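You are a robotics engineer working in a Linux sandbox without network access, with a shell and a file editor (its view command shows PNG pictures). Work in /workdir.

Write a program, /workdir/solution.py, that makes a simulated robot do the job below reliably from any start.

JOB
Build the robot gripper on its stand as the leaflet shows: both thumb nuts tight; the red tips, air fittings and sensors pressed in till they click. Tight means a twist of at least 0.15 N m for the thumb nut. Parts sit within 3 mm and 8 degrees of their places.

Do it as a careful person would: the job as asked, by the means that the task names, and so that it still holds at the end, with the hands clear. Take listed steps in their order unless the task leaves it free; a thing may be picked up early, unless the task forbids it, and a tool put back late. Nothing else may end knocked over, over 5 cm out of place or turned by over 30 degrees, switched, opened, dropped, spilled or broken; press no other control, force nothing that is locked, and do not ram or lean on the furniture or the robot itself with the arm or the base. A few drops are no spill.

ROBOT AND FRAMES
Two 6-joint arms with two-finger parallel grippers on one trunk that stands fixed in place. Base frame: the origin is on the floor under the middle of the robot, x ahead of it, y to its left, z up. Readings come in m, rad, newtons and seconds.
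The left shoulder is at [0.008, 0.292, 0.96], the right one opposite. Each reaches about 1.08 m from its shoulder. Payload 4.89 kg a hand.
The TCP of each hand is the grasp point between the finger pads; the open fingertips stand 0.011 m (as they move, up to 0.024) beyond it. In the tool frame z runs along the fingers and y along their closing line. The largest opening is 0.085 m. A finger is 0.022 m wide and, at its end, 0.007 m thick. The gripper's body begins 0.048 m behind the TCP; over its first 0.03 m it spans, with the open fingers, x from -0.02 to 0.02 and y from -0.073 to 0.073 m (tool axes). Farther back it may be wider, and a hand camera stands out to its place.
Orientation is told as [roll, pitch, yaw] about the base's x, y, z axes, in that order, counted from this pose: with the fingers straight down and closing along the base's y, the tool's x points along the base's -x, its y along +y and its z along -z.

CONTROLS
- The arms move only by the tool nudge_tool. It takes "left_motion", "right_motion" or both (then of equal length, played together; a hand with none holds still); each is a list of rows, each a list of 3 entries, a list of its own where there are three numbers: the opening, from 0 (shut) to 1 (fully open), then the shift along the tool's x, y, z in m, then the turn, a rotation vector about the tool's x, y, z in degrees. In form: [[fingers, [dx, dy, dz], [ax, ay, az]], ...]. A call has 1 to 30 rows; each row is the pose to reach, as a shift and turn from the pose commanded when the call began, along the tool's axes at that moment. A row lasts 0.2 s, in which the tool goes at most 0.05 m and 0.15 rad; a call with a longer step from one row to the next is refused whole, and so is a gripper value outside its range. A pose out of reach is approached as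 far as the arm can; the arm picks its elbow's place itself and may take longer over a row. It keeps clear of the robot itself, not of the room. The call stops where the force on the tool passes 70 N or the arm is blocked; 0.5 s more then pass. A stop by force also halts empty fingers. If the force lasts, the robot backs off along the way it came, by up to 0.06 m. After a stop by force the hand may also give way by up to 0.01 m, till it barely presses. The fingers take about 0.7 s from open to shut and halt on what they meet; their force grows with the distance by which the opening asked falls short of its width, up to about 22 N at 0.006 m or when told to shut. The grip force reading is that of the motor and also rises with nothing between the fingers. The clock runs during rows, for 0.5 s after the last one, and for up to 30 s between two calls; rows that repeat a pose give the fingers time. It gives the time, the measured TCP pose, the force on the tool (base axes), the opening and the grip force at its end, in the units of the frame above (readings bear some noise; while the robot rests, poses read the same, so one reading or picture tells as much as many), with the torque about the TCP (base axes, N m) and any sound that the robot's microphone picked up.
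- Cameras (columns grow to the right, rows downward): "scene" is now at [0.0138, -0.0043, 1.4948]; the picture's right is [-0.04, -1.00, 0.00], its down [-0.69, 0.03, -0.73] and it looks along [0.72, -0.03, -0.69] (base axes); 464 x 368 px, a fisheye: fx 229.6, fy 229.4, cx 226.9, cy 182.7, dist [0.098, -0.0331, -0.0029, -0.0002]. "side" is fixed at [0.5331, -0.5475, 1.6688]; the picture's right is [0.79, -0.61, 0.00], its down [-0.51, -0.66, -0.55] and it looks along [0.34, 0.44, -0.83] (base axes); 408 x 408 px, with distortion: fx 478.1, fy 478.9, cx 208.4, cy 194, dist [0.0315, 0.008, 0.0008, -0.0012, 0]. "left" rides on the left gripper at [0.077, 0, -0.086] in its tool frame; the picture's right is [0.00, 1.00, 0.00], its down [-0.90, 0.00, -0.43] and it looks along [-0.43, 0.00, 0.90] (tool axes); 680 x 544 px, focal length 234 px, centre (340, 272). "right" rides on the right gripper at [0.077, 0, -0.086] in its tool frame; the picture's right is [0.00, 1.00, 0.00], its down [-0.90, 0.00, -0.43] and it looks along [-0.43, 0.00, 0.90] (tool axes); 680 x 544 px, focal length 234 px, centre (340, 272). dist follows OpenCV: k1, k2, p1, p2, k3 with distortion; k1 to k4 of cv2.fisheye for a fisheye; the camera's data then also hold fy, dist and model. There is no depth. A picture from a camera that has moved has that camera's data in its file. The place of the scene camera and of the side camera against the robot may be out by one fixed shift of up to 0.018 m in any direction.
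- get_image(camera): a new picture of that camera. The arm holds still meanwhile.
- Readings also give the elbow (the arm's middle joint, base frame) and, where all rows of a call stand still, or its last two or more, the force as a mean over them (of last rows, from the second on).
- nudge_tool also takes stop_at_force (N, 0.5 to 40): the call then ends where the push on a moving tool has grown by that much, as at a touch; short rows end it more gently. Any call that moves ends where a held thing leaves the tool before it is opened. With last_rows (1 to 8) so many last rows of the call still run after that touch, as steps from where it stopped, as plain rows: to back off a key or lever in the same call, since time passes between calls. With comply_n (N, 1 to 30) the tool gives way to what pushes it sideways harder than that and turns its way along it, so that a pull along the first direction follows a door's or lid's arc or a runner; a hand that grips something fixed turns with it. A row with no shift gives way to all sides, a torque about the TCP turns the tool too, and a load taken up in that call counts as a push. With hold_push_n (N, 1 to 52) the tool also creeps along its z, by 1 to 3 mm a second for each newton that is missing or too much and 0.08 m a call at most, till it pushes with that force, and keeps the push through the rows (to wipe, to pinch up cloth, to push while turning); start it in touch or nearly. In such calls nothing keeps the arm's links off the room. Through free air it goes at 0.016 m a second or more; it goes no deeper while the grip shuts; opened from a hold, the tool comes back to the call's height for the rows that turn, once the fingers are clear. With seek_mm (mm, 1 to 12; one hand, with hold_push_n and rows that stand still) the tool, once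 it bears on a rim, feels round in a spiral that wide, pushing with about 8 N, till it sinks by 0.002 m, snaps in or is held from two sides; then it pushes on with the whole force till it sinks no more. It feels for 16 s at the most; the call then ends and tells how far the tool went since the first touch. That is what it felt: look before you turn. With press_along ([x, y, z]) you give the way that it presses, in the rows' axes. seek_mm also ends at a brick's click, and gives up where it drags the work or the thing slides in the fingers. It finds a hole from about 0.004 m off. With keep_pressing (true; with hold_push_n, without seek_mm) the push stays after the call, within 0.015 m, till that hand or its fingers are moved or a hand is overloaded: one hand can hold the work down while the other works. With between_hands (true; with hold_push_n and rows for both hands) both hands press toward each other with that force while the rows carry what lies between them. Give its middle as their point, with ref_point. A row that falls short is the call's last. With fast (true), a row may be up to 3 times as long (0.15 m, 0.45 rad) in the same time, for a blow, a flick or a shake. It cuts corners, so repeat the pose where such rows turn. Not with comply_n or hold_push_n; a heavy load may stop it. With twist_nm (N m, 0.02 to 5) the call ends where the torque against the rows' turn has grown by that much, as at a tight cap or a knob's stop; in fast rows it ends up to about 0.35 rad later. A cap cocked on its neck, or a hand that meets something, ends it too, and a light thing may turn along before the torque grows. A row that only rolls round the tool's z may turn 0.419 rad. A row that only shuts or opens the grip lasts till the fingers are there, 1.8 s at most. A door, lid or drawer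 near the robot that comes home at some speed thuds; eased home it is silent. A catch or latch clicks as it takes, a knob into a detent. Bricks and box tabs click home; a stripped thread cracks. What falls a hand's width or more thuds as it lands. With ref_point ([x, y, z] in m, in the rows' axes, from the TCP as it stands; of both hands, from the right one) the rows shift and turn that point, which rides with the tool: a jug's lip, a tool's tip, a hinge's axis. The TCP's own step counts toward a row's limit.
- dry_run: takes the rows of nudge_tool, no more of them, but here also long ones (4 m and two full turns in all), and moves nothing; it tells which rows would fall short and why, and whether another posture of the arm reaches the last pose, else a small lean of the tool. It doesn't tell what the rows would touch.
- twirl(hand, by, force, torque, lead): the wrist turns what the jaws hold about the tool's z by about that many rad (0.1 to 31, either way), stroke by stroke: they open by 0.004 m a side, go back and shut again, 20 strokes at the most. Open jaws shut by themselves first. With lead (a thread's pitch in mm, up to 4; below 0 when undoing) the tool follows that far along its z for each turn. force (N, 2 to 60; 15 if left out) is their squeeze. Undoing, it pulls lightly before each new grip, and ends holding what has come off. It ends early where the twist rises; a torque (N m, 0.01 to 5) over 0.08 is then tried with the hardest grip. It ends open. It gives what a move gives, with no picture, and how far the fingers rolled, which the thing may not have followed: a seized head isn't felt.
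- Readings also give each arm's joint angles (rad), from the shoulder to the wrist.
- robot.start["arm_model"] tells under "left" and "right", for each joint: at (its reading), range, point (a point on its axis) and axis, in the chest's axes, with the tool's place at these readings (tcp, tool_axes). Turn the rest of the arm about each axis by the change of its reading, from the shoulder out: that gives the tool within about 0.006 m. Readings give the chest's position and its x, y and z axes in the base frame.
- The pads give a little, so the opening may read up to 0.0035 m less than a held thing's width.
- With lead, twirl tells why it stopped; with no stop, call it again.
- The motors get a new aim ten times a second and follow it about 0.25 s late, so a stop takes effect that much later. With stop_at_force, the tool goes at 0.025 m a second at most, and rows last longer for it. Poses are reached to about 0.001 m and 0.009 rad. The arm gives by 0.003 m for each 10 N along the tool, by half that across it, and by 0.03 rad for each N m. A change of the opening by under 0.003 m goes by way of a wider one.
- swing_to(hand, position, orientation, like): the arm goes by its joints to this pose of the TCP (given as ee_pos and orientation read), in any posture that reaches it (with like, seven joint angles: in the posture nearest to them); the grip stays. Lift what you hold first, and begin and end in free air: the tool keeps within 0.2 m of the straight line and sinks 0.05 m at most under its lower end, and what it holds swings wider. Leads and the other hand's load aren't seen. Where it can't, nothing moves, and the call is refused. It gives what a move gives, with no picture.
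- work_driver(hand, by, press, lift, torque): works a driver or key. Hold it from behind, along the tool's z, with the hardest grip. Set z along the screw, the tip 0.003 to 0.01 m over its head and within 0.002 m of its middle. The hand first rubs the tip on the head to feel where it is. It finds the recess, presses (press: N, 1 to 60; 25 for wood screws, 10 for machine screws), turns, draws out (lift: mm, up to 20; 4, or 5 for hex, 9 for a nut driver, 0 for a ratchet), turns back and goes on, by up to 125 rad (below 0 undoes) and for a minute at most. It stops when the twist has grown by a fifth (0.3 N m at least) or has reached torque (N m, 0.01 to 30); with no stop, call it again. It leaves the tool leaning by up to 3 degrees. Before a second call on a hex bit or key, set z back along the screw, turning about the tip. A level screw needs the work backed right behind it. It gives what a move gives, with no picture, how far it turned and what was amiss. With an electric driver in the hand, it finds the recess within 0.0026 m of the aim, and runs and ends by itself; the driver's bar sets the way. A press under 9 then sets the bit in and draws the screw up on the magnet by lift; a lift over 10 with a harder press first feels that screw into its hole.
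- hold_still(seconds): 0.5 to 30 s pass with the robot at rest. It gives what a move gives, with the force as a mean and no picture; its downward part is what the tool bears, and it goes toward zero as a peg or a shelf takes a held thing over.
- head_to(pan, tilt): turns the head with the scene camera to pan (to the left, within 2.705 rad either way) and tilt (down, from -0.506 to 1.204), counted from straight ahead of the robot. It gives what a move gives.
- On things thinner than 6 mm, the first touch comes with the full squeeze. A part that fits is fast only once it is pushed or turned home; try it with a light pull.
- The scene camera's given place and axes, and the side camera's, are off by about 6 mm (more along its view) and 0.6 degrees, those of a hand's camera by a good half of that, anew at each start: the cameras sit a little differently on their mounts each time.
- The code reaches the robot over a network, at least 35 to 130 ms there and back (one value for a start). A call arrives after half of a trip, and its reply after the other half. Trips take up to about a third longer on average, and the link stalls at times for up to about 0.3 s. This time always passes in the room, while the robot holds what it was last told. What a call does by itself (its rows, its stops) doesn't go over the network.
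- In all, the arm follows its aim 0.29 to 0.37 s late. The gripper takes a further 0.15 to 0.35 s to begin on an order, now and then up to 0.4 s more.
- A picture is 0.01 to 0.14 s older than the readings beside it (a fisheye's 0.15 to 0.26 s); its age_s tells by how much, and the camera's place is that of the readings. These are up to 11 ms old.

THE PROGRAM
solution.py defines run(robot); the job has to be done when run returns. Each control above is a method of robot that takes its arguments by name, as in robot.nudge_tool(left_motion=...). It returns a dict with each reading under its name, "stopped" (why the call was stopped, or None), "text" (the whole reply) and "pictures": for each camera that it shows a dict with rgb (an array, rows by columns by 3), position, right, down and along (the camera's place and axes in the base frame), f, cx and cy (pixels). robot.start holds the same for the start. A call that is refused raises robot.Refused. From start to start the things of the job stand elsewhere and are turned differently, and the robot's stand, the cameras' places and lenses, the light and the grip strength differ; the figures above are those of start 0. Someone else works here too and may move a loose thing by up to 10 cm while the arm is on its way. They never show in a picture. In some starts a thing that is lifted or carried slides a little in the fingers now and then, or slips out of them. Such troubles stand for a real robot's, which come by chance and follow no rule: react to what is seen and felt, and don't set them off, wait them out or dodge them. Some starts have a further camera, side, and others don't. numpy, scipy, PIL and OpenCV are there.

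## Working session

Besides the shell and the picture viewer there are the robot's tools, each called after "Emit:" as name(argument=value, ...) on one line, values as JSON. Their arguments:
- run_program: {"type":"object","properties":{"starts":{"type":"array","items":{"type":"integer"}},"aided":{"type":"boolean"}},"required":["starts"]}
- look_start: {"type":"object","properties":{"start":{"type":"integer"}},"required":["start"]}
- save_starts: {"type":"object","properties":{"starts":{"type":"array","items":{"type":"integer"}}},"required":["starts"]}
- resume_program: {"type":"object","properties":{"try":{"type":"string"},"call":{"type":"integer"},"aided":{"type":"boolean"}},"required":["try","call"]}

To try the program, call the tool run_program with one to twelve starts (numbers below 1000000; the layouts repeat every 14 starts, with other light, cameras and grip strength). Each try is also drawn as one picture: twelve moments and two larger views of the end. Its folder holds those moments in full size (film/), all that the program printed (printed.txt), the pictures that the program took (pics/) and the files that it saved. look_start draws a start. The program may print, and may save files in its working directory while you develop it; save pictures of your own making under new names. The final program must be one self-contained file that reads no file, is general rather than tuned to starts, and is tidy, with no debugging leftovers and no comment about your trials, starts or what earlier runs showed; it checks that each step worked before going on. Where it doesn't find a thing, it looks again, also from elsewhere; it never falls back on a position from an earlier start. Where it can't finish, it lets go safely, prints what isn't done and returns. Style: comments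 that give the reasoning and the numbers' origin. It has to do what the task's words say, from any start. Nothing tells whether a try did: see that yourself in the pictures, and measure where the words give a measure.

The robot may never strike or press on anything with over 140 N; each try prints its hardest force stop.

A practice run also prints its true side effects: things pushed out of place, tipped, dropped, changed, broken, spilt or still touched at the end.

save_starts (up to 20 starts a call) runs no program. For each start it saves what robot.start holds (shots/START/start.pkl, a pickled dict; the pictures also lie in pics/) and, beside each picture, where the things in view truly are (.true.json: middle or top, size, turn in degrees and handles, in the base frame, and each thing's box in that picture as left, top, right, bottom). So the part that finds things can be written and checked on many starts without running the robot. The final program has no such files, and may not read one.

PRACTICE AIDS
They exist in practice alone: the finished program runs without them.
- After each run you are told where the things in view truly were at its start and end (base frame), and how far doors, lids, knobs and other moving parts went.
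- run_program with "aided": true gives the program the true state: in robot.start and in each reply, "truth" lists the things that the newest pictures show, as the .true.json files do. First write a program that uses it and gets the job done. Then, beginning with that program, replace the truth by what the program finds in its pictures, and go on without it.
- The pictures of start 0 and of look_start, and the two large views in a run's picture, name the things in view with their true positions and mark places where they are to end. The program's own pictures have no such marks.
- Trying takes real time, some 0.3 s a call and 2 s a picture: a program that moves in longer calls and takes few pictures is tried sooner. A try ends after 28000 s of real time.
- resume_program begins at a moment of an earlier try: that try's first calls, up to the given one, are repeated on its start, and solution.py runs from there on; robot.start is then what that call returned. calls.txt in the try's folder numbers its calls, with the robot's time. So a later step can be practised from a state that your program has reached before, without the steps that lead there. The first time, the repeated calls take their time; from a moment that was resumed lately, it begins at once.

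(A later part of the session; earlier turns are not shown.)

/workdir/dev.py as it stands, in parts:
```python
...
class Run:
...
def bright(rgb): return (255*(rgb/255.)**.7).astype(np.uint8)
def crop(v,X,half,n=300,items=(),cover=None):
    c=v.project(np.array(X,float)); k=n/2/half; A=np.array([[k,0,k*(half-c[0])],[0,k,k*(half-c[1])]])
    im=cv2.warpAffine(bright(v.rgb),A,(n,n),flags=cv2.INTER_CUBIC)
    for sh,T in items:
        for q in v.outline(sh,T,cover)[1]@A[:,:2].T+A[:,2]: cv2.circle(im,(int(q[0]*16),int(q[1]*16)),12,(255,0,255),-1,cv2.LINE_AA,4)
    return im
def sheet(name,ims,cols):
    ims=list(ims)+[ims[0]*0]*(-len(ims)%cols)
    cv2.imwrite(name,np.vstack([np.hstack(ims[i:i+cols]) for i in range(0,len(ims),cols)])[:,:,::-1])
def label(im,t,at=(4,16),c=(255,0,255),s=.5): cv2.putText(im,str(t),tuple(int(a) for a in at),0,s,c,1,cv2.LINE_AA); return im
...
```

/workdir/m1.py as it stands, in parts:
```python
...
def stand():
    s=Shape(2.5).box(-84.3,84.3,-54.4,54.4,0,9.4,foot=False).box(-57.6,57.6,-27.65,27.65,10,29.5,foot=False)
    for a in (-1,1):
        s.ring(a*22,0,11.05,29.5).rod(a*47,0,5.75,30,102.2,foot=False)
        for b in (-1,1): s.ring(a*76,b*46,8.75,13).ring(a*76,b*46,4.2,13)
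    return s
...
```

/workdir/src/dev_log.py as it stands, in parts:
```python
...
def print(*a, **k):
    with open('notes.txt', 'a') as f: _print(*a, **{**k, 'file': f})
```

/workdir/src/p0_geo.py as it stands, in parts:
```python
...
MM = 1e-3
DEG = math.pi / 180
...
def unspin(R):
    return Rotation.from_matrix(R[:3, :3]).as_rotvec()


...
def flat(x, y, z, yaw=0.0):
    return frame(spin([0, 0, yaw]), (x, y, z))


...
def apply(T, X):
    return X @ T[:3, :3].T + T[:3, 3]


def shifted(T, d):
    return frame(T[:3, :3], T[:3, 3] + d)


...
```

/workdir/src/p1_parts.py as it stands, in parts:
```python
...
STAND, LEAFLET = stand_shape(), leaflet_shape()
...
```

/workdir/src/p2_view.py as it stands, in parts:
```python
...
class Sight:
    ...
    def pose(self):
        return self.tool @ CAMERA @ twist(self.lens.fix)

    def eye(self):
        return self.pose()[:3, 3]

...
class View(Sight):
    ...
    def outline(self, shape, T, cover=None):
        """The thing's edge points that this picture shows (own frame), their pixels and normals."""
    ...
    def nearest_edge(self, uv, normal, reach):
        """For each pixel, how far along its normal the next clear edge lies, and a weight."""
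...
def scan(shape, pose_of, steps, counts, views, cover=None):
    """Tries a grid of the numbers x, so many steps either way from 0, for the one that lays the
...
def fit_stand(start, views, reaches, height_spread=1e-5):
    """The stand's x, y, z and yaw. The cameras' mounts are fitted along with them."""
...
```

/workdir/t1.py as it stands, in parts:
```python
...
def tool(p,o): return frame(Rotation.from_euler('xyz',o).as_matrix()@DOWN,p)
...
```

```bash
cd /workdir && cat src/p2_view.py src/p0_geo.py
```

```text
# ---------------------------------------------------------------- pictures

# The hand camera in the tool's frame, as the robot's description gives it: 25.4 degrees toward
# the fingers. Its axes are the picture's right, down and along.
CAMERA = frame(spin([-0.3487, -0.3505, 1.5428]), [0.077, 0, -0.086])
# Spread of a camera's true mount (shift, turn) and focal length about the given ones.
MOUNT_SPREAD = np.array([5 * MM] * 3 + [0.01] * 3 + [0.003])
# Mean and spread of log(red / green), log(green / blue) and log(green), less the table's.
COLOURS = [(TABLE, (0, 0, 0), (0.016, 0.03, 0.12)), (TABLE, (0, 0.02, -0.25), (0.025, 0.04, 0.15)),   # lit, shaded
           (METAL, (-0.08, -0.14, 0.05), (0.025, 0.06, 0.28)),      # a top mirrors the ceiling,
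           (METAL, (-0.02, 0.01, -0.48), (0.025, 0.05, 0.14)),      # a side the table
           (DARK, (-0.08, -0.16, -0.8), (0.03, 0.05, 0.2)), (DARK, (-0.03, 0, -1.4), (0.05, 0.1, 0.3)),
           (RED, (1.05, 0, -1.4), (0.25, 0.12, 0.4)), (BLUE, (-0.41, -0.6, -0.6), (0.1, 0.12, 0.35)),
           (YELLOW, (0.18, 0.85, -0.45), (0.07, 0.28, 0.45))]


class Lens:
    """A hand's camera: its data, and the correction that calibration finds for them."""

    def __init__(self, picture):
        self.f = picture["f"]
        self.centre = np.array([picture["cx"], picture["cy"]]) - 0.5
        self.size = np.array(picture["rgb"].shape[1::-1])
        self.fix = np.zeros(7)
        self.table = None       # the table's colour in its last picture


class Sight:
    """The geometry of a hand camera's picture from one pose of the tool."""

    def __init__(self, lens, tool):
        self.lens, self.tool = lens, tool

    def pose(self):
        return self.tool @ CAMERA @ twist(self.lens.fix)

    def eye(self):
        return self.pose()[:3, 3]

    def project(self, X):
        C = self.pose()
        c = (X - C[:3, 3]) @ C[:3, :3]
        return c[..., :2] / np.maximum(c[..., 2:], MM) * self.lens.f * (1 + self.lens.fix[6]) + self.lens.centre

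    def shows(self, uv):
        """Whether pixels lie in the picture and clear of the open fingers, which fill its lower
        corners from 43 px under its middle on and leave a gap 150 px wide."""
        u, v = np.moveaxis(uv - self.lens.centre, -1, 0)
        return (np.abs(uv - self.lens.size / 2) < self.lens.size / 2 - 4).all(-1) \
            & ((v < 36) | ((np.abs(u) < 66) & (v < 150)))


def sample(image, uv):
    flat_uv = uv.reshape(-1, uv.shape[-2], 2).astype(np.float32)
    values = cv2.remap(image, flat_uv, None, cv2.INTER_LINEAR, borderMode=cv2.BORDER_REPLICATE)
    return values.reshape(uv.shape[:-1] + image.shape[2:])


def ridges(tone):
    """The edges of a picture, each with a strength of up to 1. Their directions are doubled, so
    that it doesn't matter on which side an edge is brighter."""
    doubled = ((cv2.Sobel(tone, -1, 1, 0, scale=1 / 8) + 1j * cv2.Sobel(tone, -1, 0, 1, scale=1 / 8)) ** 2).sum(2)
    doubled /= np.abs(doubled) + 0.04
    return cv2.GaussianBlur(np.dstack([doubled.real, doubled.imag]).astype(np.float32), (0, 0), 0.8)


class View(Sight):
    """A picture of a hand camera."""

    def __init__(self, lens, tool, rgb):
        super().__init__(lens, tool)
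        self.rgb, self.paints = rgb, None

    @property
    @functools.lru_cache(maxsize=6)     # 4 MB a picture
    def tone(self):
        """The square root makes the grain about equally strong in dark and in bright places."""
        return cv2.GaussianBlur(np.sqrt(self.rgb.astype(np.float32) + 4), (0, 0), 0.6)

    @property
    @functools.lru_cache(maxsize=8)
    def ridges(self):
        return ridges(self.tone)

    def read_colours(self, table):
        """How well each pixel fits each paint (0 to 255). Colours count against that of the points
        table, which takes out the light and the camera's cast."""
        logs = np.log(cv2.GaussianBlur(self.rgb.astype(np.float32), (0, 0), 0.7) + 8)
        uv = self.project(table)
        if self.shows(uv).sum() > 20:
            self.lens.table = np.median(sample(logs, uv[self.shows(uv)]), axis=0)
        red, green, blue = cv2.split(logs - self.lens.table)
        colour, odds = (red - green, green - blue, green), np.full((6,) + green.shape, 1e-7, np.float32)
        for paint, mean, spread in COLOURS:
            near = 1 / (1 + sum(((c - m) / s) ** 2 for c, m, s in zip(colour, mean, spread)) / 6)
            odds[paint] += (near * near) ** 2 * np.sqrt(near) / math.prod(spread) ** 0.6
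        self.paints = cv2.merge(list((odds / odds.sum(0) * 255).astype(np.uint8)))

    def outline(self, shape, T, cover=None):
        """The thing's edge points that this picture shows (own frame), their pixels and normals."""
        P, tangents = shape.edges(apply(inv(T), self.eye()), T[2, :3])
        X = apply(T, P)
        uv = self.project(X)
        along = unit(self.project(X + tangents @ T[:3, :3].T * 1e-4) - uv)
        keep = self.shows(uv)
        if cover is not None and len(cover):
            keep &= ~hidden(cover, X, self.eye())
        return P[keep], uv[keep], along[keep, ::-1] * [-1, 1]

    def nearest_edge(self, uv, normal, reach):
        """For each pixel, how far along its normal the next clear edge lies, and a weight."""
        steps = np.arange(-reach - 1, reach + 1.01, 0.5)
        line = uv[:, None] + steps[:, None] * normal[:, None]
        aside = (normal[:, ::-1] * [1, -1])[:, None]
        profile = sum(sample(self.tone, line + k * aside) for k in (-1, 0, 1)) / 3
        slope, steps = norm(profile[:, 2:] - profile[:, :-2], axis=2), steps[2:-2]
        before, here, after = slope[:, :-2], slope[:, 1:-1], slope[:, 2:]
        merit = ((here >= before) & (here >= after)) * here / (here + 0.6) * np.exp(-0.5 * (steps / reach) ** 2)
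        best = np.arange(len(uv)), merit.argmax(1)
        a, b, c = before[best], here[best], after[best]
        offset = steps[best[1]] + 0.25 * (a - c) / np.minimum(a - 2 * b + c, -1e-6)
        return offset, (merit[best] > 0) * b ** 2 / (b ** 2 + 0.3 ** 2)


def scan(shape, pose_of, steps, counts, views, cover=None):
    """Tries a grid of the numbers x, so many steps either way from 0, for the one that lays the
    edges of shape at pose_of(x) best on those of the pictures."""
    grid = np.array(list(itertools.product(*(range(-n, n + 1) for n in counts))))
    score = -1e-3 * norm(grid, axis=1)
    for view in views:
        P, uv, normal = (A[::len(A) // 100 | 1] for A in view.outline(shape, pose_of(np.zeros(len(steps))), cover))
        if len(P):
            moves = np.array([view.project(apply(pose_of(d), P)) - uv for d in np.diag(steps)])
            doubled = np.c_[normal[:, 0] ** 2 - normal[:, 1] ** 2, 2 * normal.prod(1)]
            score += (sample(view.ridges, uv + np.tensordot(grid, moves, 1)) * doubled).sum(2).mean(1)
    return grid[score.argmax()] * steps


def fit(shape, pose_of, start, spread, views, reaches, cover=None):
    """Moves the numbers x till the edges of shape at pose_of(x) lie on edges of the pictures
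    (Gauss-Newton, strays weighted down). spread says how far x may be from start, reaches how
    many pixels each round searches. Returns x and the share of the edges that were found."""
    start, spread = np.array(start, float), np.array(spread, float)
    x, found = start.copy(), 0.0
    for reach in reaches:
        T, matches = pose_of(x), []
        for view in views:
            P, uv, normal = view.outline(shape, T, cover)
            if len(P):
                offset, weight = view.nearest_edge(uv, normal, reach)
                matches.append((view, P, uv + offset[:, None] * normal, normal, weight))
        if not matches:
            return x, 0.0

        def misfit(y):
            Ty = pose_of(y)
            return np.concatenate([((v.project(apply(Ty, P)) - uv) * n).sum(1) for v, P, uv, n, _ in matches])

        weight, error = np.concatenate([m[4] for m in matches]), misfit(x)
        J = np.stack([(misfit(x + d) - error) / d.sum() for d in np.diag(spread * 1e-4)], 1)
        left = error
        for _ in range(6):
            w = weight / (1 + (left / max(0.4, reach / 4)) ** 2)
            step = np.linalg.solve(J.T @ (w[:, None] * J) + np.diag(spread ** -2),
                                   (start - x) / spread ** 2 - J.T @ (w * error))
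            left = error + J @ step
        x, found = x + step, np.mean(weight * np.exp(-left ** 2))
    pose_of(x)
    return x, found


def fit_stand(start, views, reaches, height_spread=1e-5):
    """The stand's x, y, z and yaw. The cameras' mounts are fitted along with them."""
    lenses = list({id(v.lens): v.lens for v in views}.values())

    def pose_of(x):
        for lens, fix in zip(lenses, x[4:].reshape(-1, 7)):
            lens.fix = fix
        return flat(*x[:4])

    x, found = fit(STAND, pose_of, np.concatenate([start] + [lens.fix for lens in lenses]),
                   np.r_[0.02, 0.02, height_spread, 0.1, np.tile(MOUNT_SPREAD, len(lenses))], views, reaches)
    return x[:4], found


def stand_guesses(view, count=4):
    """Places where the outlines of the stand's base and block, each seen square from above at
    its own height, best match the picture's edges."""
    cell, corner = 3 * MM, np.array([0.3, -0.6])
    grid = corner + np.moveaxis(np.mgrid[:330, :400], 0, -1) * cell
    fields = []
    for z in (9.4 * MM, 29.5 * MM):
        uv = view.project(np.dstack([grid, np.full(grid.shape[:2], TABLE_Z + z)]))
        fields.append((z, cv2.split(ridges(sample(view.tone, uv)) * view.shows(uv)[..., None])))
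    best, turn = np.zeros(grid.shape[:2]), np.zeros(grid.shape[:2])
    for yaw in np.arange(-180, 0, 3) * DEG:
        score = 1.0
        for z, field in fields:
            level = np.abs(STAND.points[:, 2] - z) < MM
            P, T = (A[level] @ spin([0, 0, yaw]).T for A in (STAND.points, STAND.tangents))
            kernel = np.zeros((71, 71), complex)
            np.add.at(kernel, tuple(np.round(P[:, :2] / cell + 35).astype(int).T), -(T[:, 1] + 1j * T[:, 0]) ** 2 / len(P))
            score = score * np.maximum(0, cv2.filter2D(field[0], -1, kernel.real) + cv2.filter2D(field[1], -1, kernel.imag))
        turn[score > best] = yaw
        best = np.maximum(best, score)
    guesses = []
    for _ in range(count):
        at = np.unravel_index(best.argmax(), best.shape)
        guesses.append(np.r_[grid[at], TABLE_Z, turn[at]])
        best[norm(grid - grid[at], axis=2) < 15 * MM] = 0
    return guesses


import collections
import contextlib
import copy
import functools
import itertools
import math

import cv2
import numpy as np
from numpy.linalg import inv, norm
from scipy.spatial import ConvexHull
from scipy.spatial.transform import Rotation

MM = 1e-3
DEG = math.pi / 180
UP = np.array([0.0, 0.0, 1.0])
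DOWN = np.diag([-1.0, 1.0, -1.0])   # the tool's axes at orientation [0, 0, 0]


class Trouble(Exception):
    """A step went wrong; the message says how."""


class NoWay(Trouble):
    """No clear way to a pose is known; nothing has moved."""


# ---------------------------------------------------------------- poses (4 x 4, metres)

def spin(w):
    return cv2.Rodrigues(np.asarray(w, float))[0]


def unspin(R):
    return Rotation.from_matrix(R[:3, :3]).as_rotvec()


def frame(R=np.eye(3), p=(0, 0, 0)):
    T = np.eye(4)
    T[:3, :3], T[:3, 3] = R, p
    return T


def flat(x, y, z, yaw=0.0):
    return frame(spin([0, 0, yaw]), (x, y, z))


def twist(v):
    return frame(spin(v[3:6]), v[:3])


def apply(T, X):
    return X @ T[:3, :3].T + T[:3, 3]


def shifted(T, d):
    return frame(T[:3, :3], T[:3, 3] + d)


def raised(T, h):
    return shifted(T, h * UP)


def unit(v):
    return v / (norm(v, axis=-1, keepdims=True) + 1e-12)


def wrap(a):
    return (a + math.pi) % (2 * math.pi) - math.pi


def apart(A, B):
    """Distance and angle between two poses."""
    return norm(A[:3, 3] - B[:3, 3]), norm(unspin(A[:3, :3].T @ B[:3, :3]))


def tool_axes(yaw, lean=(0, 0)):
    """The tool turned by yaw, its fingers then swung from straight down toward lean (x, y; rad)."""
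    return spin([lean[1], -lean[0], 0]) @ spin([0, 0, yaw]) @ DOWN


def yaw_and_lean(T):
    lean = unit(T[:2, 2]) * math.acos(np.clip(-T[2, 2], -1, 1))
    R = tool_axes(0, lean).T @ T[:3, :3]
    return math.atan2(-R[1, 0], R[0, 0]), lean


# ---------------------------------------------------------------- shapes (given in mm)

def rect(x0, x1, y0, y1):
    return np.array([[x0, y0], [x1, y0], [x1, y1], [x0, y1]], float)


def ngon(x, y, d, n=12):
    a = np.arange(n) * 2 * np.pi / n
    return np.stack([x + d / 2 * np.cos(a), y + d / 2 * np.sin(a)], 1)


def spaced(a, b, step):
    """Evenly spread points between a and b, about step apart."""
    a, b = np.asarray(a, float), np.asarray(b, float)
    n = max(1, round(norm(b - a) / step))
    return a + np.multiply.outer((np.arange(n) + 0.5) / n, b - a)


def depth_in(planes, P):
    """Signed distance of points from convex solids (rows of 14 planes); short at corners."""
    return (P @ planes[..., :3].reshape(-1, 3).T - planes[..., 3].ravel()).reshape(len(P), -1, 14).max(2)


class Shape:
    """A thing made of upright prisms: its edges to fit, its coloured skin and its solids."""

    def __init__(self, step=1.5):
        self.step = step
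        self.points, self.tangents = np.zeros((0, 3)), np.zeros((0, 3))
        self.skin, self.facing, self.paint = np.zeros((0, 3)), np.zeros((0, 3)), np.zeros(0, int)
        self.corners, self.planes = np.zeros((0, 3)), np.zeros((0, 14, 4))
        self.rounds = []

    def edge(self, P, T):
        self.points = np.vstack([self.points, P * MM])
        self.tangents = np.vstack([self.tangents, np.broadcast_to(T, P.shape)])
        return self

    def line(self, a, b):
        return self.edge(spaced(a, b, self.step), unit(np.subtract(b, a)))

    def loop(self, poly, z):
        for a, b in zip(poly, np.roll(poly, -1, 0)):
            self.line([*a, z], [*b, z])
        return self

    def ring(self, x, y, d, z):
        P = ngon(0, 0, d, max(12, round(np.pi * d / self.step)))
        return self.edge(np.c_[P + [x, y], np.full(len(P), z)], unit(np.c_[-P[:, 1], P[:, 0], 0 * P[:, 0]]))

    def solid(self, corners):
        planes = np.unique(ConvexHull(corners * MM).equations.round(7), axis=0) * [1, 1, 1, -1]
        self.planes = np.concatenate([self.planes, np.resize(planes, (1, 14, 4))])
        self.corners = np.vstack([self.corners, corners * MM])
        return self

    def prism(self, poly, z0, z1, paint=None):
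        self.solid(np.array([[*p, z] for p in poly for z in (z0, z1)]))
        if paint is not None:
            step = 2 * self.step
            lid = itertools.product(*(spaced(c.min(), c.max(), step) for c in poly.T))
            patches = [[*p, z, 0, 0, n] for p in lid for z, n in ((z0, -1), (z1, 1))
                       if cv2.pointPolygonTest(poly.astype(np.float32), p, True) > 0.7]
            for a, b in zip(poly, np.roll(poly, -1, 0)):
                patches += [[*p, z, *unit(b - a)[::-1] * [1, -1], 0]
                            for p in spaced(a, b, step) for z in spaced(z0, z1, step)]
            patches = np.array(patches)
            self.skin = np.vstack([self.skin, patches[:, :3] * MM])
            self.facing = np.vstack([self.facing, patches[:, 3:]])
            self.paint = np.r_[self.paint, [paint] * len(patches)]
            bare = depth_in(self.planes, self.skin + self.facing * 0.2 * MM).min(1) > 0
            self.skin, self.facing, self.paint = self.skin[bare], self.facing[bare], self.paint[bare]
        return self

    def faint(self):
        """Edges that show too seldom or too vaguely to be fitted, unless the underside is in view."""
        return Shape(self.step)

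    def walls(self, poly, z0, z1):
        for p in poly:
            self.line([*p, z0], [*p, z1])
        return self.loop(poly, z0)

    def box(self, x0, x1, y0, y1, z0, z1, paint=None, sides=True):
        poly = rect(x0, x1, y0, y1)
        (self if sides else self.faint).walls(poly, z0, z1)
        return self.prism(poly, z0, z1, paint).loop(poly, z1)

    def rod(self, x, y, d, z0, z1, paint=None):
        self.rounds.append((x, y, d / 2, spaced(z0, z1, self.step)))
        return self.prism(ngon(x, y, d), z0, z1, paint).ring(x, y, d, z0).ring(x, y, d, z1)

    def solids_at(self, T):
        n = self.planes[..., :3] @ T[:3, :3].T
        return np.concatenate([n, (self.planes[..., 3] + n @ T[:3, 3])[..., None]], 2)

    def edges(self, eye, up=UP):
        """Points and tangents of the edges seen from eye, with the outlines of round pieces. A plain
        steel rod that lies down mirrors the ceiling in a bright stripe, 33 degrees of it wide."""
        drawn = [self, self.faint] if eye[2] < 0 else [self]
        P, T = [s.points for s in drawn], [s.tangents for s in drawn]
        for x, y, r, z in self.rounds:
            d = eye[:2] / MM - [x, y]
            angles = [np.arctan2(*d[::-1]) + side * math.acos(r / max(r, norm(d))) for side in (-1, 1)]
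            if abs(up[2]) < 0.5 and len(self.planes) == 1 and self.paint[0] == METAL:
                angles += [np.arctan2(*(unit(d) + up[:2])[::-1]) + side * 0.29 for side in (-1, 1)]
            for a in angles:
                P.append(np.c_[0 * z + x + r * math.cos(a), 0 * z + y + r * math.sin(a), z] * MM)
                T.append(np.tile(UP, (len(z), 1)))
        P, T = np.vstack(P), np.vstack(T)
        seen = ~hidden(self.planes, P, eye)
        return P[seen], T[seen]


def hidden(planes, P, eye):
    """Whether a solid lies between each point and the eye. The solids are shrunk by 0.25 mm so
    that a point on a face that is turned to the eye counts as seen."""
    normals, offsets = planes[..., :3].reshape(-1, 3), planes[..., 3].ravel() - 0.25 * MM
    a = (P @ normals.T - offsets).reshape(len(P), len(planes), 14)
    b = (normals @ eye - offsets).reshape(1, len(planes), 14)
    t = a / np.where(a == b, 1e-9, a - b)
    enters = np.where(a > 0, np.where(b > 0, 2, t), 0).max(2)
    leaves = np.where((a <= 0) & (b > 0), t, 1).min(2)
    return (enters < leaves).any(1)


def onto(solids, points):
    """The points, each lifted to the top of the solids that stand over it."""
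    top = points[..., 2]
    for planes in solids:
        slopes = np.where(np.abs(planes[:, 2]) < 1e-6, 1e-6, planes[:, 2])
        z = (planes[:, 3] - points[..., :2] @ planes[:, :2].T) / slopes
        high, low = z[..., slopes > 0].min(-1), z[..., slopes < 0].max(-1)
        top = np.where(high > low, np.maximum(top, high), top)
    return np.concatenate([points[..., :2], top[..., None]], -1)
```

```bash
cd /workdir && cat dev.py | head -90; cat src/dev_log.py; cat t21.py | head -50
```

```text
import os; os.environ.setdefault('OPENBLAS_NUM_THREADS','1')
import glob,pickle,time,json,sys
exec(''.join(open(n).read() for n in sorted(glob.glob('/workdir/src/p[0-9]_*.py'))))
np.set_printoptions(suppress=True,precision=3,linewidth=170)
LOG={'calls':0}
def note(*a): pass
class Run:
    def __init__(s,d):
        s.d=d=d if os.path.isdir(d) else sorted(glob.glob(f'/workdir/runs/{d}'))[-1]; s.log=pickle.load(open(d+'/log.pkl','rb'))
        s.files=[f for f in sorted(glob.glob(d+'/pics/*.png'),key=lambda f:int(os.path.basename(f).split('_')[0])) if not os.path.basename(f).startswith('000') and ('left' in f or 'right' in f)]
        s.lens={}; s.stand=s.log.get('stand'); s.cache={}
        for e in s.log['views']:
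            if e['side'] not in s.lens:
                L=s.lens[e['side']]=Lens(dict(f=e['f'],cx=340,cy=272,rgb=np.zeros((544,680,3)))); L.fix=s.log.get('fix_'+e['side'],np.zeros(7))
    def __len__(s): return len(s.files)
    def __getitem__(s,i):
        if i>=len(s.files): raise IndexError
        if i not in s.cache:
            e=s.log['views'][i]; s.cache[i]=View(s.lens[e['side']],e['tool'],cv2.imread(s.files[i])[:,:,::-1].copy()); s.cache[i].n=i; s.cache[i].width=e['width']
        return s.cache[i]
def bright(rgb): return (255*(rgb/255.)**.7).astype(np.uint8)
def crop(v,X,half,n=300,items=(),cover=None):
    c=v.project(np.array(X,float)); k=n/2/half; A=np.array([[k,0,k*(half-c[0])],[0,k,k*(half-c[1])]])
    im=cv2.warpAffine(bright(v.rgb),A,(n,n),flags=cv2.INTER_CUBIC)
    for sh,T in items:
        for q in v.outline(sh,T,cover)[1]@A[:,:2].T+A[:,2]: cv2.circle(im,(int(q[0]*16),int(q[1]*16)),12,(255,0,255),-1,cv2.LINE_AA,4)
    return im
def sheet(name,ims,cols):
    ims=list(ims)+[ims[0]*0]*(-len(ims)%cols)
    cv2.imwrite(name,np.vstack([np.hstack(ims[i:i+cols]) for i in range(0,len(ims),cols)])[:,:,::-1])
def label(im,t,at=(4,16),c=(255,0,255),s=.5): cv2.putText(im,str(t),tuple(int(a) for a in at),0,s,c,1,cv2.LINE_AA); return im
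def seg(im,v,T,a,b,c=(255,0,255)):
    P=apply(T,spaced(a,b,4)*MM); C=v.pose(); P=P[(P-C[:3,3])@C[:3,2]>.03]
    for q in v.project(P):
        if abs(q).max()<2000: cv2.circle(im,(int(q[0]),int(q[1])),0,c,-1)
def mosaic(r,z=0.,res=1.2,views=None):
    xs=np.arange(-450,450,res); ys=np.arange(350,-280,-res); X,Y=np.meshgrid(xs,ys); P=apply(r.stand,np.dstack([X,Y,0*X+z])*MM)
    best=np.full(X.shape,1e9); out=np.zeros(X.shape+(3,),np.uint8); leaf=LEAFLET.solids_at(r.stand@flat(0,.1245,0))
    for v in views or r:
        uv=v.project(P); d=norm(P-v.eye(),axis=2); c=d**2/(v.eye()[2]-.74); c[~v.shows(uv)]=1e9
        h=hidden(leaf,P[::6,::6].reshape(-1,3),v.eye()).reshape(P[::6,::6].shape[:2]); c+=cv2.resize(h.astype(np.uint8),X.shape[::-1],interpolation=0)*5
        k=c<best; best[k]=c[k]; out[k]=sample(bright(v.rgb),uv)[k]
    return out

NAMES={'short dowel':'dowel','adapter plate':'adapter plate','gripper housing':'housing','pinion':'pinion','toothed rack':'rack','cover plate':'cover plate','spacer collar':'collar','thumb nut':'thumb nut','gripper finger':'finger','finger tip':'tip','jaw sensor':'sensor','air fitting':'fitting'}
def truth(n):
    out={}
    for f in glob.glob(f'/workdir/shots/{n}/pics/*.true.json'):
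        d=json.load(open(f))
        for t in (d if isinstance(d,list) else d['things']): out[(t['name'],tuple(t['centre']))]=t
    return list(out.values())
def survey(n):
    r=Run((glob.glob(f'runs/009_start{n}')+glob.glob(f'runs/010_start{n}'))[0]); V=list(r)
    x,f=fit_stand(np.r_[r.stand[:3,3],unspin(r.stand)[2]],V[2:],[3,2,2]); r.stand=flat(*x); return r
GOOD=(0,1,2,3,5,6,7,8,9,10,11,13)
def prep(n):
    r=survey(n); V=list(r); r.leaf=place_leaflet(V[:2],r.stand@flat(0,.1245,0)); l0=r.leaf
    x,f=fit(LEAFLET,lambda x:l0@flat(x[0],x[1],0,x[2]),[0,0,0],[.02,.02,.1],V,(6,4,2)); r.leaf=l0@flat(x[0],x[1],0,x[2]); r.leafinfo=(apply(inv(r.stand),r.leaf[:3,3])*1e3,x*1e3,round(f,2))
    r.blind=LEAFLET.solids_at(r.leaf); r.fixed=np.concatenate([STAND.solids_at(r.stand),r.blind])
    G=apply(r.stand,np.array(list(itertools.product(spaced(-.41,.41,.02),spaced(-.25,.3,.02),[0]))))
    r.V=V[2:]
    for v in r.V: v.read_colours(G[~hidden(r.fixed,G,v.eye())&(norm(G-v.eye(),axis=1)<.45)])
    X,Y=np.meshgrid(np.arange(-422,423,2),np.arange(300,-256,-2)); r.P=apply(r.stand,np.dstack([X,Y,0*X])*MM)
    return r
import pickle, time, traceback, base64, zlib
np.set_printoptions(suppress=True, precision=2, linewidth=170)
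LOG = {'views': [], 'calls': 0, 'states': {}}
_view = Hand.view
def _logged_view(self):
    v = _view(self)
    LOG['views'].append(dict(side=self.side, tool=self.pose.copy(), fix=self.lens.fix.copy(), f=self.lens.f, width=self.width, t=self.reply['t']))
    v.n = len(LOG['views']) - 1
    return v
Hand.view = _logged_view
def dump():
    pickle.dump(LOG, open('log.pkl', 'wb'))
def note(*a):
    print(f"[{LOG['calls']}]", *[round(float(x), 2) if isinstance(x, (float, np.floating)) else tuple(round(float(y), 2) for y in x) if isinstance(x, tuple) else x.replace('the force on the tool changed by as much as was asked; the commanded pose now lies on the row\'s line, as far along as the tool got','FORCE').replace(' (left hand)','').replace(' (right hand)','') if isinstance(x, str) else x for x in a], flush=True)
def err(A, B, world=True):
    return np.r_[(B[:3, 3] - A[:3, 3]) / MM, unspin(B[:3, :3] @ A[:3, :3].T) / DEG].round(1)
def extras(reply):
    known = ('left_', 'right_', 't:', 'chest', 'head', 'left joints allow', 'right joints allow', 'stopped')
    return ' | '.join(l for l in reply['text'].split('\n') if l.strip() and not l.strip().startswith(known))[:400]
class Counted:
    def __init__(s, r): s.r, s.start, s.Refused = r, r.start, r.Refused
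    def __getattr__(s, k):
        f = getattr(s.r, k)
        def g(**kw):
            LOG['calls'] += 1
            return f(**kw)
        return g
ALLK = {k.name: k for k in KINDS + [STRIP]}
def snapshot(cell, steps, i):
    LOG['stand'] = cell.stand; LOG['leaflet'] = cell.leaflet
    for h in cell.hands: LOG['fix_' + h.side] = h.lens.fix
    LOG['states'][i] = dict(calls=LOG['calls'], stand=cell.stand.tolist(), leaflet=cell.leaflet.tolist(),
        things=[(t.kind.name, t.pose.tolist(), t.mounted) for t in cell.things],
        steps=[cell.things.index(s.thing) if s.thing in cell.things else None for s in steps],
        hands=[dict(fix=h.lens.fix.tolist(), f=h.lens.f, aim=h.aim.tolist(), opening=float(h.opening), shoulder=h.shoulder.tolist(), table=None if h.lens.table is None else h.lens.table.tolist()) for h in cell.hands])
    dump()
def restore(robot, S):
    start = dict(robot.start)
    start['arm_model'] = {s: {'point': [np.subtract(h['shoulder'], start['chest position'])]} for s, h in zip(('right', 'left'), S['hands'])}
    start['pictures'] = {s: dict(f=h['f'], cx=340, cy=272, rgb=np.zeros((544, 680, 3))) for s, h in zip(('right', 'left'), S['hands'])}
    robot.start = start
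    cell = Cell(robot); steps = leaflet_steps(); LOG['calls'] = S['calls']
    cell.stand, cell.leaflet, cell.surveyed = np.array(S['stand']), np.array(S['leaflet']), True
    for k, p, m in S['things']:
        cell.things.append(Thing(ALLK[k], np.array(p))); cell.things[-1].mounted = m
    for s, j in zip(steps, S['steps']): s.thing = None if j is None else cell.things[j]
    for h, d in zip(cell.hands, S['hands']):
        h.lens.fix, h.aim, h.opening = np.array(d['fix']), np.array(d['aim']), d['opening']
        h.lens.table = None if d['table'] is None else np.array(d['table'], np.float32)
    return cell, steps
STATE, FIRST, LAST = None, 0, 20

_print = print
def print(*a, **k):
    with open('notes.txt', 'a') as f: _print(*a, **{**k, 'file': f})
from dev import *
from fake import Fake
K={k.name:k for k in KINDS+[STRIP]}
def cell_of(run,i,n):
    r=Run(run); S=r.log['states'][i]; c=Cell(Fake(n)); c.stand,c.leaflet,c.surveyed=np.array(S['stand']),np.array(S['leaflet']),True
    for k,p,m in S['things']:
        c.things.append(Thing(K[k],np.array(p))); c.things[-1].mounted=m
    return c
if __name__=='__main__':
    c=cell_of('014_start10',0,10)
    for t in c.things: print(t.kind.name,(t.middle()*1e3).round(),(apply(inv(c.stand),t.middle())*1e3).round(),t.pose[2,:3].round(2))
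    print(c.stand,apply(inv(c.stand),c.leaflet[:3,3]))
    L=pickle.load(open('old/lay10.pkl','rb')); print(apply(inv(L['stand']),L['leaf'][:3,3]))
    for k,p in L['things']:
        if k=='dowel': print(p[:3,3])
```

```bash
cd /workdir && ls runs/022_start14 runs/022_start14/pics | head -60; cat runs/022_start14/calls.txt | head -70 | cut -c1-150
```

```text
runs/022_start14:
calls.txt
film
film.png
log.pkl
notes.txt
pics
printed.txt
solution.py

runs/022_start14/pics:
000_left.json
000_left.png
000_right.json
000_right.png
000_scene.json
000_scene.png
000_side.json
000_side.png
002_right.json
002_right.png
004_left.json
004_left.png
010_right.json
010_right.png
012_right.json
012_right.png
015_right.json
015_right.png
017_right.json
017_right.png
020_right.json
020_right.png
022_right.json
022_right.png
025_right.json
025_right.png
027_right.json
027_right.png
029_right.json
029_right.png
033_right.json
033_right.png
036_right.json
036_right.png
040_left.json
040_left.png
042_left.json
042_left.png
045_left.json
045_left.png
047_left.json
047_left.png
050_left.json
050_left.png
052_left.json
052_left.png
055_left.json
055_left.png
057_left.json
1 1.7 s nudge_tool
2 1.8 s get_image
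3 3.6 s nudge_tool
4 3.7 s get_image
5 22.1 s nudge_tool
6 25.1 s nudge_tool
7 27.9 s nudge_tool
8 28.0 s get_image
9 30.8 s nudge_tool
10 30.9 s get_image
11 33.5 s nudge_tool
12 33.6 s get_image
13 36.2 s nudge_tool
14 36.3 s get_image
15 38.9 s nudge_tool
16 39.0 s get_image
17 41.8 s nudge_tool
18 41.9 s get_image
19 46.2 s nudge_tool
20 46.5 s get_image
21 48.4 s nudge_tool
22 48.5 s get_image
23 51.2 s nudge_tool
24 51.3 s get_image
25 56.4 s nudge_tool
26 60.8 s nudge_tool
27 60.9 s get_image
28 63.2 s nudge_tool
29 63.3 s get_image
30 68.0 s nudge_tool
31 72.4 s nudge_tool
32 72.5 s get_image
33 75.3 s nudge_tool
34 75.6 s get_image
35 78.2 s nudge_tool
36 78.3 s get_image
37 80.9 s nudge_tool
38 81.0 s get_image
39 83.6 s nudge_tool
40 83.7 s get_image
41 86.5 s nudge_tool
42 86.6 s get_image
43 91.8 s nudge_tool
44 92.0 s get_image
45 94.4 s nudge_tool
46 94.6 s get_image
47 97.7 s nudge_tool
48 97.8 s get_image
49 101.7 s nudge_tool
50 101.8 s get_image
51 106.4 s nudge_tool
52 110.2 s nudge_tool
53 110.3 s get_image
54 115.6 s nudge_tool
```

```bash
cd /workdir && cat > t62.py <<'EOF'
from dev import *
for name in sys.argv[1:]:
    r=Run(name); V=list(r); print(name,len(V),'stand',r.stand[:3,3],unspin(r.stand)[2]/DEG)
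    for s in r.lens: print(s,r.lens[s].fix*1e3, r.lens[s].f)
    tr=r.log.get('truth')
    if tr:
        for t in tr[-1] if isinstance(tr,list) else list(tr.values())[-1]:
            if 'stand' in t['name']: print(t)
    x0=np.r_[r.stand[:3,3],unspin(r.stand)[2]]
    x,f=fit_stand(x0,V[2:],[3,2,2]); print('all',x,f)
    T=flat(*x)
    out=[]
    for v in V:
        P,uv,n=v.outline(STAND,T)
        if len(P):
            o,w=v.nearest_edge(uv,n,2); out.append(f"{r.log['views'][v.n]['side'][0]}{len(P)}:{np.mean(w*np.exp(-o**2)):.2f}/{w.mean():.2f}")
    print(' '.join(out))
    sheet(f'/tmp/cal_{name}.png',[label(crop(v,T[:3,3]+[0,0,.02],110,330,[(STAND,T)] if i%2 else []),v.n) for i,v in enumerate([V[k] for k in (2,2,4,4,6,6,13,13,15,15,17,17)])],4)
EOF
python3 t62.py 022_start14 022_start33 022_start17
```

```text
022_start14 24 stand [ 0.849 -0.044  0.74 ] -91.94298846099208
right [ 13.206  -3.116 -23.163 -18.26   -7.065 -67.897  -7.204] 234.2
left [ -0.278  -7.112  -1.76  -10.743  -8.041  42.325   1.53 ] 234.2
all [ 0.85  -0.044  0.74  -1.607] 0.2525479362397419
r625:0.34/0.74 l606:0.45/0.84 r623:0.19/0.36 r632:0.24/0.49 r628:0.25/0.48 r624:0.21/0.44 r633:0.18/0.39 r632:0.17/0.37 r193:0.21/0.40 r8:0.40/0.83 l631:0.19/0.35 l628:0.33/0.61 l551:0.59/0.85 l627:0.36/0.55 l631:0.13/0.26 l630:0.19/0.35 l250:0.24/0.34 l186:0.23/0.37 l66:0.60/0.87 l282:0.32/0.48
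022_start33 24 stand [0.855 0.06  0.74 ] -90.07356157647762
right [  8.077   1.729  -9.378  16.074 -12.735  59.5    -0.523] 234.2
left [ 1.527  0.006 -0.627 -0.675  6.273  4.767 -0.014] 234.2
all [ 0.855  0.06   0.74  -1.57 ] 0.5068083064574895
r623:0.49/0.88 l616:0.66/0.90 r624:0.15/0.33 r633:0.26/0.57 r619:0.33/0.61 r623:0.28/0.62 r629:0.22/0.47 r632:0.14/0.29 r121:0.15/0.32 r59:0.26/0.45 l619:0.80/0.93 l633:0.80/0.92 l610:0.70/0.87 l630:0.80/0.93 l631:0.80/0.92 l628:0.76/0.89 l261:0.65/0.92 l243:0.76/0.91 l5:0.39/0.98
022_start17 88 stand [0.855 0.16  0.74 ] -89.97632870852617
right [-3.479  3.052  0.314  5.273  0.518  1.267  3.22 ] 234.2
left [-0.538  0.911  6.816 -4.793  2.426  0.188  2.363] 234.2
all [ 0.855  0.16   0.74  -1.571] 0.5175919329353329
r625:0.66/0.92 l621:0.62/0.92 r626:0.84/0.95 r632:0.80/0.93 r624:0.78/0.93 r624:0.74/0.91 r605:0.72/0.90 r630:0.86/0.96 r134:0.47/0.93 l625:0.83/0.94 l632:0.83/0.93 l624:0.80/0.93 l630:0.84/0.94 l630:0.79/0.93 l627:0.81/0.93 l276:0.68/0.96 l171:0.74/0.96 l257:0.86/0.96 l463:0.64/0.76 l578:0.79/0.91 l71:0.68/0.96 l571:0.55/0.70 l620:0.77/0.90 l630:0.31/0.39 l627:0.58/0.70 l631:0.16/0.37 l629:0.47/0.70 l594:0.41/0.64 l625:0.40/0.68 l633:0.45/0.70 l632:0.52/0.75 l632:0.47/0.68 l631:0.49/0.69 l125:0.43/0.80 l631:0.23/0.35 l631:0.43/0.63 r190:0.36/0.83 l48:0.32/0.97 l549:0.42/0.63 l621:0.41/0.62 l623:0.38/0.59 l625:0.41/0.61 l190:0.50/0.78 l626:0.40/0.59 l628:0.39/0.59 l624:0.36/0.54 l628:0.38/0.57 l333:0.40/0.68 l629:0.34/0.55 l629:0.44/0.64 l143:0.71/0.91 l629:0.35/0.58 l629:0.36/0.60 l44:0.54/0.89 l632:0.48/0.65 l631:0.46/0.64 l22:0.84/0.88 l624:0.44/0.62 l628:0.46/0.64 r74:0.48/0.85 r523:0.37/0.60 r571:0.35/0.62 l593:0.40/0.63 l595:0.43/0.61 l261:0.41/0.57 l497:0.24/0.40 l542:0.28/0.48 l107:0.47/0.92 l515:0.39/0.60 l560:0.38/0.62
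```

```bash
cd /workdir && cat > t63.py <<'EOF'
from dev import *
for name in sys.argv[1:]:
    r=Run(name); V=list(r); print(name)
    for i in (2,10,13,len(V)-1): print(i,r.log['views'][i]['side'],r.log['views'][i]['fix']*1e3)
    views=V[:2]; lenses=[v.lens for v in views]
    for guess in itertools.chain(*map(stand_guesses, views)):
        for l in lenses: l.fix=np.zeros(7)
        x,found=fit_stand(guess,views,[6,4,3,2,2])
        print(guess[[0,1]]*1e3,round(guess[3]/DEG),'->',x[:2]*1e3,round(x[3]/DEG,1),round(found,2),[(l.fix*1e3).round(0) for l in lenses])
    print([v.tool[:3,3] for v in views])
    cv2.imwrite(f'/tmp/first_{name}.png',np.hstack([bright(v.rgb) for v in views])[:,:,::-1])
EOF
python3 t63.py 022_start14 022_start33
```

```text
022_start14
2 right [ 2.442  0.951 -4.226  8.428 14.636 -8.994 -1.127]
10 right [ 14.701  -2.057 -21.933 -14.674 -13.233 -68.244  -6.09 ]
13 left [  1.134  -2.503   7.063  13.066 -11.423  -1.797   1.12 ]
23 left [  0.057  -8.289  -2.281 -14.749 -10.529  44.437   2.673]
[843. -36.] -84 -> [834.947 -39.548] -87.9 0.62 [array([ 5., -5.,  1.,  2., 11., -4.,  0.]), array([ -2.,  -3.,   8.,  15., -10.,  -9.,   1.])]
[705.  90.] -114 -> [698.619  93.205] -116.5 0.23 [array([-0., -1.,  4., 14.,  2.,  2.,  0.]), array([-2., -4.,  1.,  9., -6.,  2.,  0.])]
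[1284.  -18.] -180 -> [1282.637  -18.34 ] -177.4 0.35 [array([ 1., -2., -1.,  2., -2., -5., -0.]), array([1., 1., 1., 2., 7., 4., 1.])]
[843. -51.] -84 -> [831.913 -40.153] -89.3 0.67 [array([ 3., -3., -2.,  8., 16., -8., -0.]), array([  0.,  -4.,  10.,  15., -15.,  -9.,   2.])]
[849. -42.] -93 -> [833.234 -39.927] -89.4 0.68 [array([ 3., -2., -2.,  8., 16., -8., -0.]), array([  0.,  -3.,   8.,  14., -15.,  -4.,   1.])]
[849. -27.] -93 -> [836.375 -36.013] -88.8 0.57 [array([  2.,   0.,  -4.,  10.,   7., -12.,  -1.]), array([ 1., -3.,  7., 14., -9., -4.,  1.])]
[ 882. -303.] -93 -> [ 915.928 -309.494] -90.6 0.41 [array([ -2.,   0.,  -3., -21.,  -9.,  -2.,  -0.]), array([  3.,  -1.,  -2., -16.,  11.,   8.,  -0.])]
[729. 114.] -120 -> [741.348 118.931] -116.0 0.22 [array([-4.,  1., -4., -4., -9., -0., -0.]), array([ 4.,  6., -6., -9., 12.,  2., -1.])]
[array([ 0.56 , -0.301,  1.129]), array([0.541, 0.143, 1.13 ])]
022_start33
2 right [ 0.618 -1.556  9.559  9.565  8.816  1.963  1.613]
10 right [  9.354   2.576  -7.175  22.527 -15.729  60.974   0.053]
13 left [ -4.729  -3.372  -2.119   4.02  -11.296  17.816  -0.35 ]
23 left [ 1.485  0.039 -1.092 -0.285  6.122  7.128  3.253]
[852.  63.] -93 -> [853.376  61.491] -89.5 0.71 [array([ 1., -1., -2., -7.,  2., -2., -1.]), array([ 1., -1.,  3., -1.,  8.,  8.,  1.])]
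[852.  48.] -96 -> [839.101  50.184] -91.2 0.66 [array([ 1., -2.,  7.,  9.,  8.,  2.,  1.]), array([ -4.,  -5.,   0.,   2., -11.,  15.,   0.])]
[690. 213.] -120 -> [700.225 220.625] -115.0 0.19 [array([-3.,  3., -4., -6.,  0.,  5., -1.]), array([  3.,   7.,  -7., -10.,   4.,   0.,  -1.])]
[852.  78.] -90 -> [867.962  87.814] -88.4 0.41 [array([ -6.,  -1.,  -8., -17.,  -2.,  10.,  -2.]), array([  8.,   7.,  -4.,  -4.,  14., -10.,  -1.])]
[855.  60.] -90 -> [853.812  61.498] -89.5 0.71 [array([ 1., -0., -2., -7.,  2., -2., -1.]), array([ 1., -1.,  3., -1.,  8.,  8.,  1.])]
[852.  75.] -90 -> [858.228  58.565] -89.2 0.63 [array([-1.,  1., -1., -8., -2., -4., -0.]), array([ 2.,  4., -4., -5., -5., -8., -1.])]
[852.  45.] -93 -> [850.584  49.698] -88.9 0.65 [array([  6.,  -2.,   4.,  -7.,  -8., -14.,   1.]), array([-6., -0.,  4., -1.,  0.,  4.,  1.])]
[ 900. -210.] -87 -> [ 915.931 -209.237] -89.8 0.44 [array([  1.,  -1.,  -4., -18., -14.,  -8.,  -1.]), array([ 2.,  1.,  2., -8., 16., -0.,  1.])]
[array([ 0.56 , -0.301,  1.131]), array([0.521, 0.208, 1.131])]
```

```bash
cd /workdir && grep -n "def place_leaflet" -A22 src/p3_find.py; ls runs | sed 's/_start.*//' | sort | uniq -c | tr '\n' ' '; ls runs | tail -45 | tr '\n' ' '; cat > t64.py <<'EOF'
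from dev import *
def near_views(r):
    V=[r[i] for i in range(min(26,len(r)))]; out={}
    for side in ('right','left'):
        own=[v for v in V[2:] if r.log['views'][v.n]['side']==side][:6]
        c=apply(r.stand,np.array([0,0,.03]))
        out[side]=[v for v in own if norm(v.eye()-c)<.33 and len(v.outline(STAND,r.stand)[0])>450]
    return V[:2],out
if __name__=='__main__':
  for name in sys.argv[1:]:
    r=Run(name); first,own=near_views(r); print(name,r.stand[:3,3])
    for side,views in own.items():
        views[0].lens.fix=np.zeros(7); st=r.stand; t=time.time()
        seen=np.array([scan(STAND,lambda d: shifted(st,d[:3])@flat(0,0,0,d[3]),[2*MM,2*MM,4*MM,1.5*DEG],[13,13,3,2],[v]) for v in views])
        print(side,round(time.time()-t,1)); print(np.c_[seen[:,:3]*1e3,seen[:,3]/DEG].T)
EOF
python3 t64.py 022_start14 022_start33
```

```text
311:def place_leaflet(views, start):
312-    """The leaflet's pose; it is loose, and may stand some centimetres from start. Its rim is where
313-    white, which holds more blue than table or wall, begins: printed lines have white on both sides."""
314-    rim, along = LEAFLET.points[::2], LEAFLET.tangents[::2]
315-    inward = LEAFLET.points.mean(0) - rim
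316-    inward = unit(inward - along * (inward * along).sum(1, keepdims=True))
317-    blues = [np.log(view.rgb[..., 2].astype(np.float32) + 8) for view in views]
318-
319-    def contrast(poses):
320-        total = 0
321-        for view, blue in zip(views, blues):
322-            inner, outer = (view.project(P @ poses[:, :3, :3].transpose(0, 2, 1) + poses[:, None, :3, 3])
323-                            for P in (rim + 4 * MM * inward, rim - 4 * MM * inward))
324-            total += (np.clip(sample(blue, inner) - sample(blue, outer), -0.15, 0.15) * view.shows(outer)).sum(1)
325-        return total
326-
327-    for ranges in (((102, 6), (36, 4), (7.5, 1.5)), ((6, 2), (4, 1), (1.5, 0.5))):     # mm, mm, degrees: span and step
328-        poses = np.array([start @ flat(x * MM, y * MM, 0, a * DEG)
329-                          for x, y, a in itertools.product(*(np.arange(-span, span + 0.1, step) for span, step in ranges))])
330-        scores = contrast(poses)
331-        if scores.max() > 1.2 * contrast(start[None])[0] + 3:       # 3 is what 30 cm of rim give in one picture
332-            start = poses[scores.argmax()]
333-    x, _ = fit(LEAFLET, lambda x: start @ flat(x[0], x[1], 0, x[2]), np.zeros(3), [0.002, 0.002, 0.01], views, (3, 2))
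      1 002       1 003       1 004       1 005       1 006       1 007       8 008       4 009      10 010       1 011       1 012       1 013       4 014       1 015       4 016       4 017       4 018       4 019       9 020      10 021      10 022 016_start1 016_start10 016_start5 016_start7 017_start0 017_start1 017_start6 017_start7 018_start1 018_start12 018_start4 018_start8 019_start1 019_start12 019_start3 019_start4 020_start15 020_start18 020_start19 020_start21 020_start22 020_start23 020_start24 020_start26 020_start27 021_start28 021_start30 021_start31 021_start32 021_start34 021_start35 021_start37 021_start38 021_start39 021_start40 022_start14 022_start16 022_start17 022_start20 022_start25 022_start29 022_start33 022_start36 022_start51 022_start52 022_start14 [ 0.849 -0.044  0.74 ]
right 1.4
[[10.   8.   2.   2.   4.   8. ]
 [ 4.   0.   0.   4.   8.   8. ]
 [ 0.   0.   0.   0.   0.   0. ]
 [ 1.5  1.5  1.5  1.5  1.5  1.5]]
left 1.0
[[4.  6.  4.  6.  6.  6. ]
 [4.  4.  4.  4.  4.  4. ]
 [0.  0.  0.  0.  0.  0. ]
 [1.5 1.5 1.5 3.  3.  1.5]]
022_start33 [0.855 0.06  0.74 ]
right 1.1
[[ 2.  2.  0. -2. -2.  0.]
 [ 0.  0. -2.  0.  0.  2.]
 [-4. -4. -4. -4. -4. -4.]
 [ 0.  0.  0.  0.  0.  0.]]
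left 0.8
[[ 2.  2.  0. -2. -2. -2.]
 [ 2. -2. -2. -2.  0.  4.]
 [ 0.  4.  0.  0.  0.  0.]
 [ 0.  0.  0.  0.  0.  0.]]
```

```bash
cd /workdir && cat > t65.py <<'EOF'
from t64 import *
rng=np.random.default_rng(int(sys.argv[1]))
names=[n for n in sorted(os.listdir('runs')) if n[:3] in sys.argv[2:]]
def seems_of(st,views):
    views[0].lens.fix=np.zeros(7)
    return np.array([scan(STAND,lambda d: shifted(st,d[:3])@flat(0,0,0,d[3]),[2*MM,2*MM,4*MM,1.5*DEG],[14,14,3,3],[v]) for v in views])
for name in names:
    try: r=Run(name); first,own=near_views(r)
    except Exception as e: print(name,'skip',e); continue
    line=name
    for side,views in own.items():
        if not views: line+=' none'; continue
        st=shifted(r.stand,np.r_[rng.uniform(-.018,.018,2),0])@flat(0,0,0,rng.uniform(-3,3)*DEG)
        s=seems_of(st,views); m=np.median(s,0); x0=np.r_[st[:2,3]+m[:2],.74,unspin(st)[2]+m[3]]
        xa,fa=fit_stand(x0,views,[8,6,4,3,2,2]); fixa=views[0].lens.fix.copy()
        views[0].lens.fix=np.zeros(7)
        A=np.vstack([np.c_[np.eye(3)[:,:2],-v.pose()[:3,:3]] for v in views]+[np.c_[np.zeros((3,2)),.3*np.eye(3)]])
        y=np.linalg.lstsq(A,np.r_[s[:,:3].ravel(),0,0,0],rcond=None)[0]
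        views[0].lens.fix[:3]=y[2:]; x0[:2]=st[:2,3]+y[:2]
        xb,fb=fit_stand(x0,views,[6,4,3,2,2]); fixb=views[0].lens.fix.copy()
        res=np.abs(A[:-3]@y-s[:,:3].ravel()).max()*1e3
        line+=f" | {side[0]}{len(views)} A {fa:.2f} {norm(xa[:2]-r.stand[:2,3])*1e3:.1f} B {fb:.2f} {norm(xb[:2]-r.stand[:2,3])*1e3:.1f} res {res:.0f} fix {norm(fixb[:3])*1e3:.0f} {norm(fixb[3:6])*1e3:.0f}"
    print(line,flush=True)
EOF
(python3 t65.py 1 020 022 018 > /tmp/a.txt &  python3 t65.py 2 021 019 017 016 > /tmp/b.txt; wait); cat /tmp/a.txt /tmp/b.txt
```

```text
Traceback (most recent call last):
  File "/workdir/t65.py", line 14, in <module>
    s=seems_of(st,views); m=np.median(s,0); x0=np.r_[st[:2,3]+m[:2],.74,unspin(st)[2]+m[3]]
  File "/workdir/t65.py", line 6, in seems_of
    return np.array([scan(STAND,lambda d: shifted(st,d[:3])@flat(0,0,0,d[3]),[2*MM,2*MM,4*MM,1.5*DEG],[14,14,3,3],[v]) for v in views])
                     ~~~~^^^^^^^^^^^^^^^^^^^^^^^^^^^^^^^^^^^^^^^^^^^^^^^^^^^^^^^^^^^^^^^^^^^^^^^^^^^^^^^^^^^^^^^^^^^^^
  File "<string>", line 553, in scan
  File "<string>", line 473, in sample
cv2.error: OpenCV(4.12.0) /io/opencv/modules/imgproc/src/imgwarp.cpp:1713: error: (-215:Assertion failed) dst.cols < SHRT_MAX && dst.rows < SHRT_MAX && src.cols < SHRT_MAX && src.rows < SHRT_MAX in function 'remap'

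Traceback (most recent call last):
  File "/workdir/t65.py", line 14, in <module>
    s=seems_of(st,views); m=np.median(s,0); x0=np.r_[st[:2,3]+m[:2],.74,unspin(st)[2]+m[3]]
  File "/workdir/t65.py", line 6, in seems_of
    return np.array([scan(STAND,lambda d: shifted(st,d[:3])@flat(0,0,0,d[3]),[2*MM,2*MM,4*MM,1.5*DEG],[14,14,3,3],[v]) for v in views])
                     ~~~~^^^^^^^^^^^^^^^^^^^^^^^^^^^^^^^^^^^^^^^^^^^^^^^^^^^^^^^^^^^^^^^^^^^^^^^^^^^^^^^^^^^^^^^^^^^^^
  File "<string>", line 553, in scan
  File "<string>", line 473, in sample
cv2.error: OpenCV(4.12.0) /io/opencv/modules/imgproc/src/imgwarp.cpp:1713: error: (-215:Assertion failed) dst.cols < SHRT_MAX && dst.rows < SHRT_MAX && src.cols < SHRT_MAX && src.rows < SHRT_MAX in function 'remap'
```

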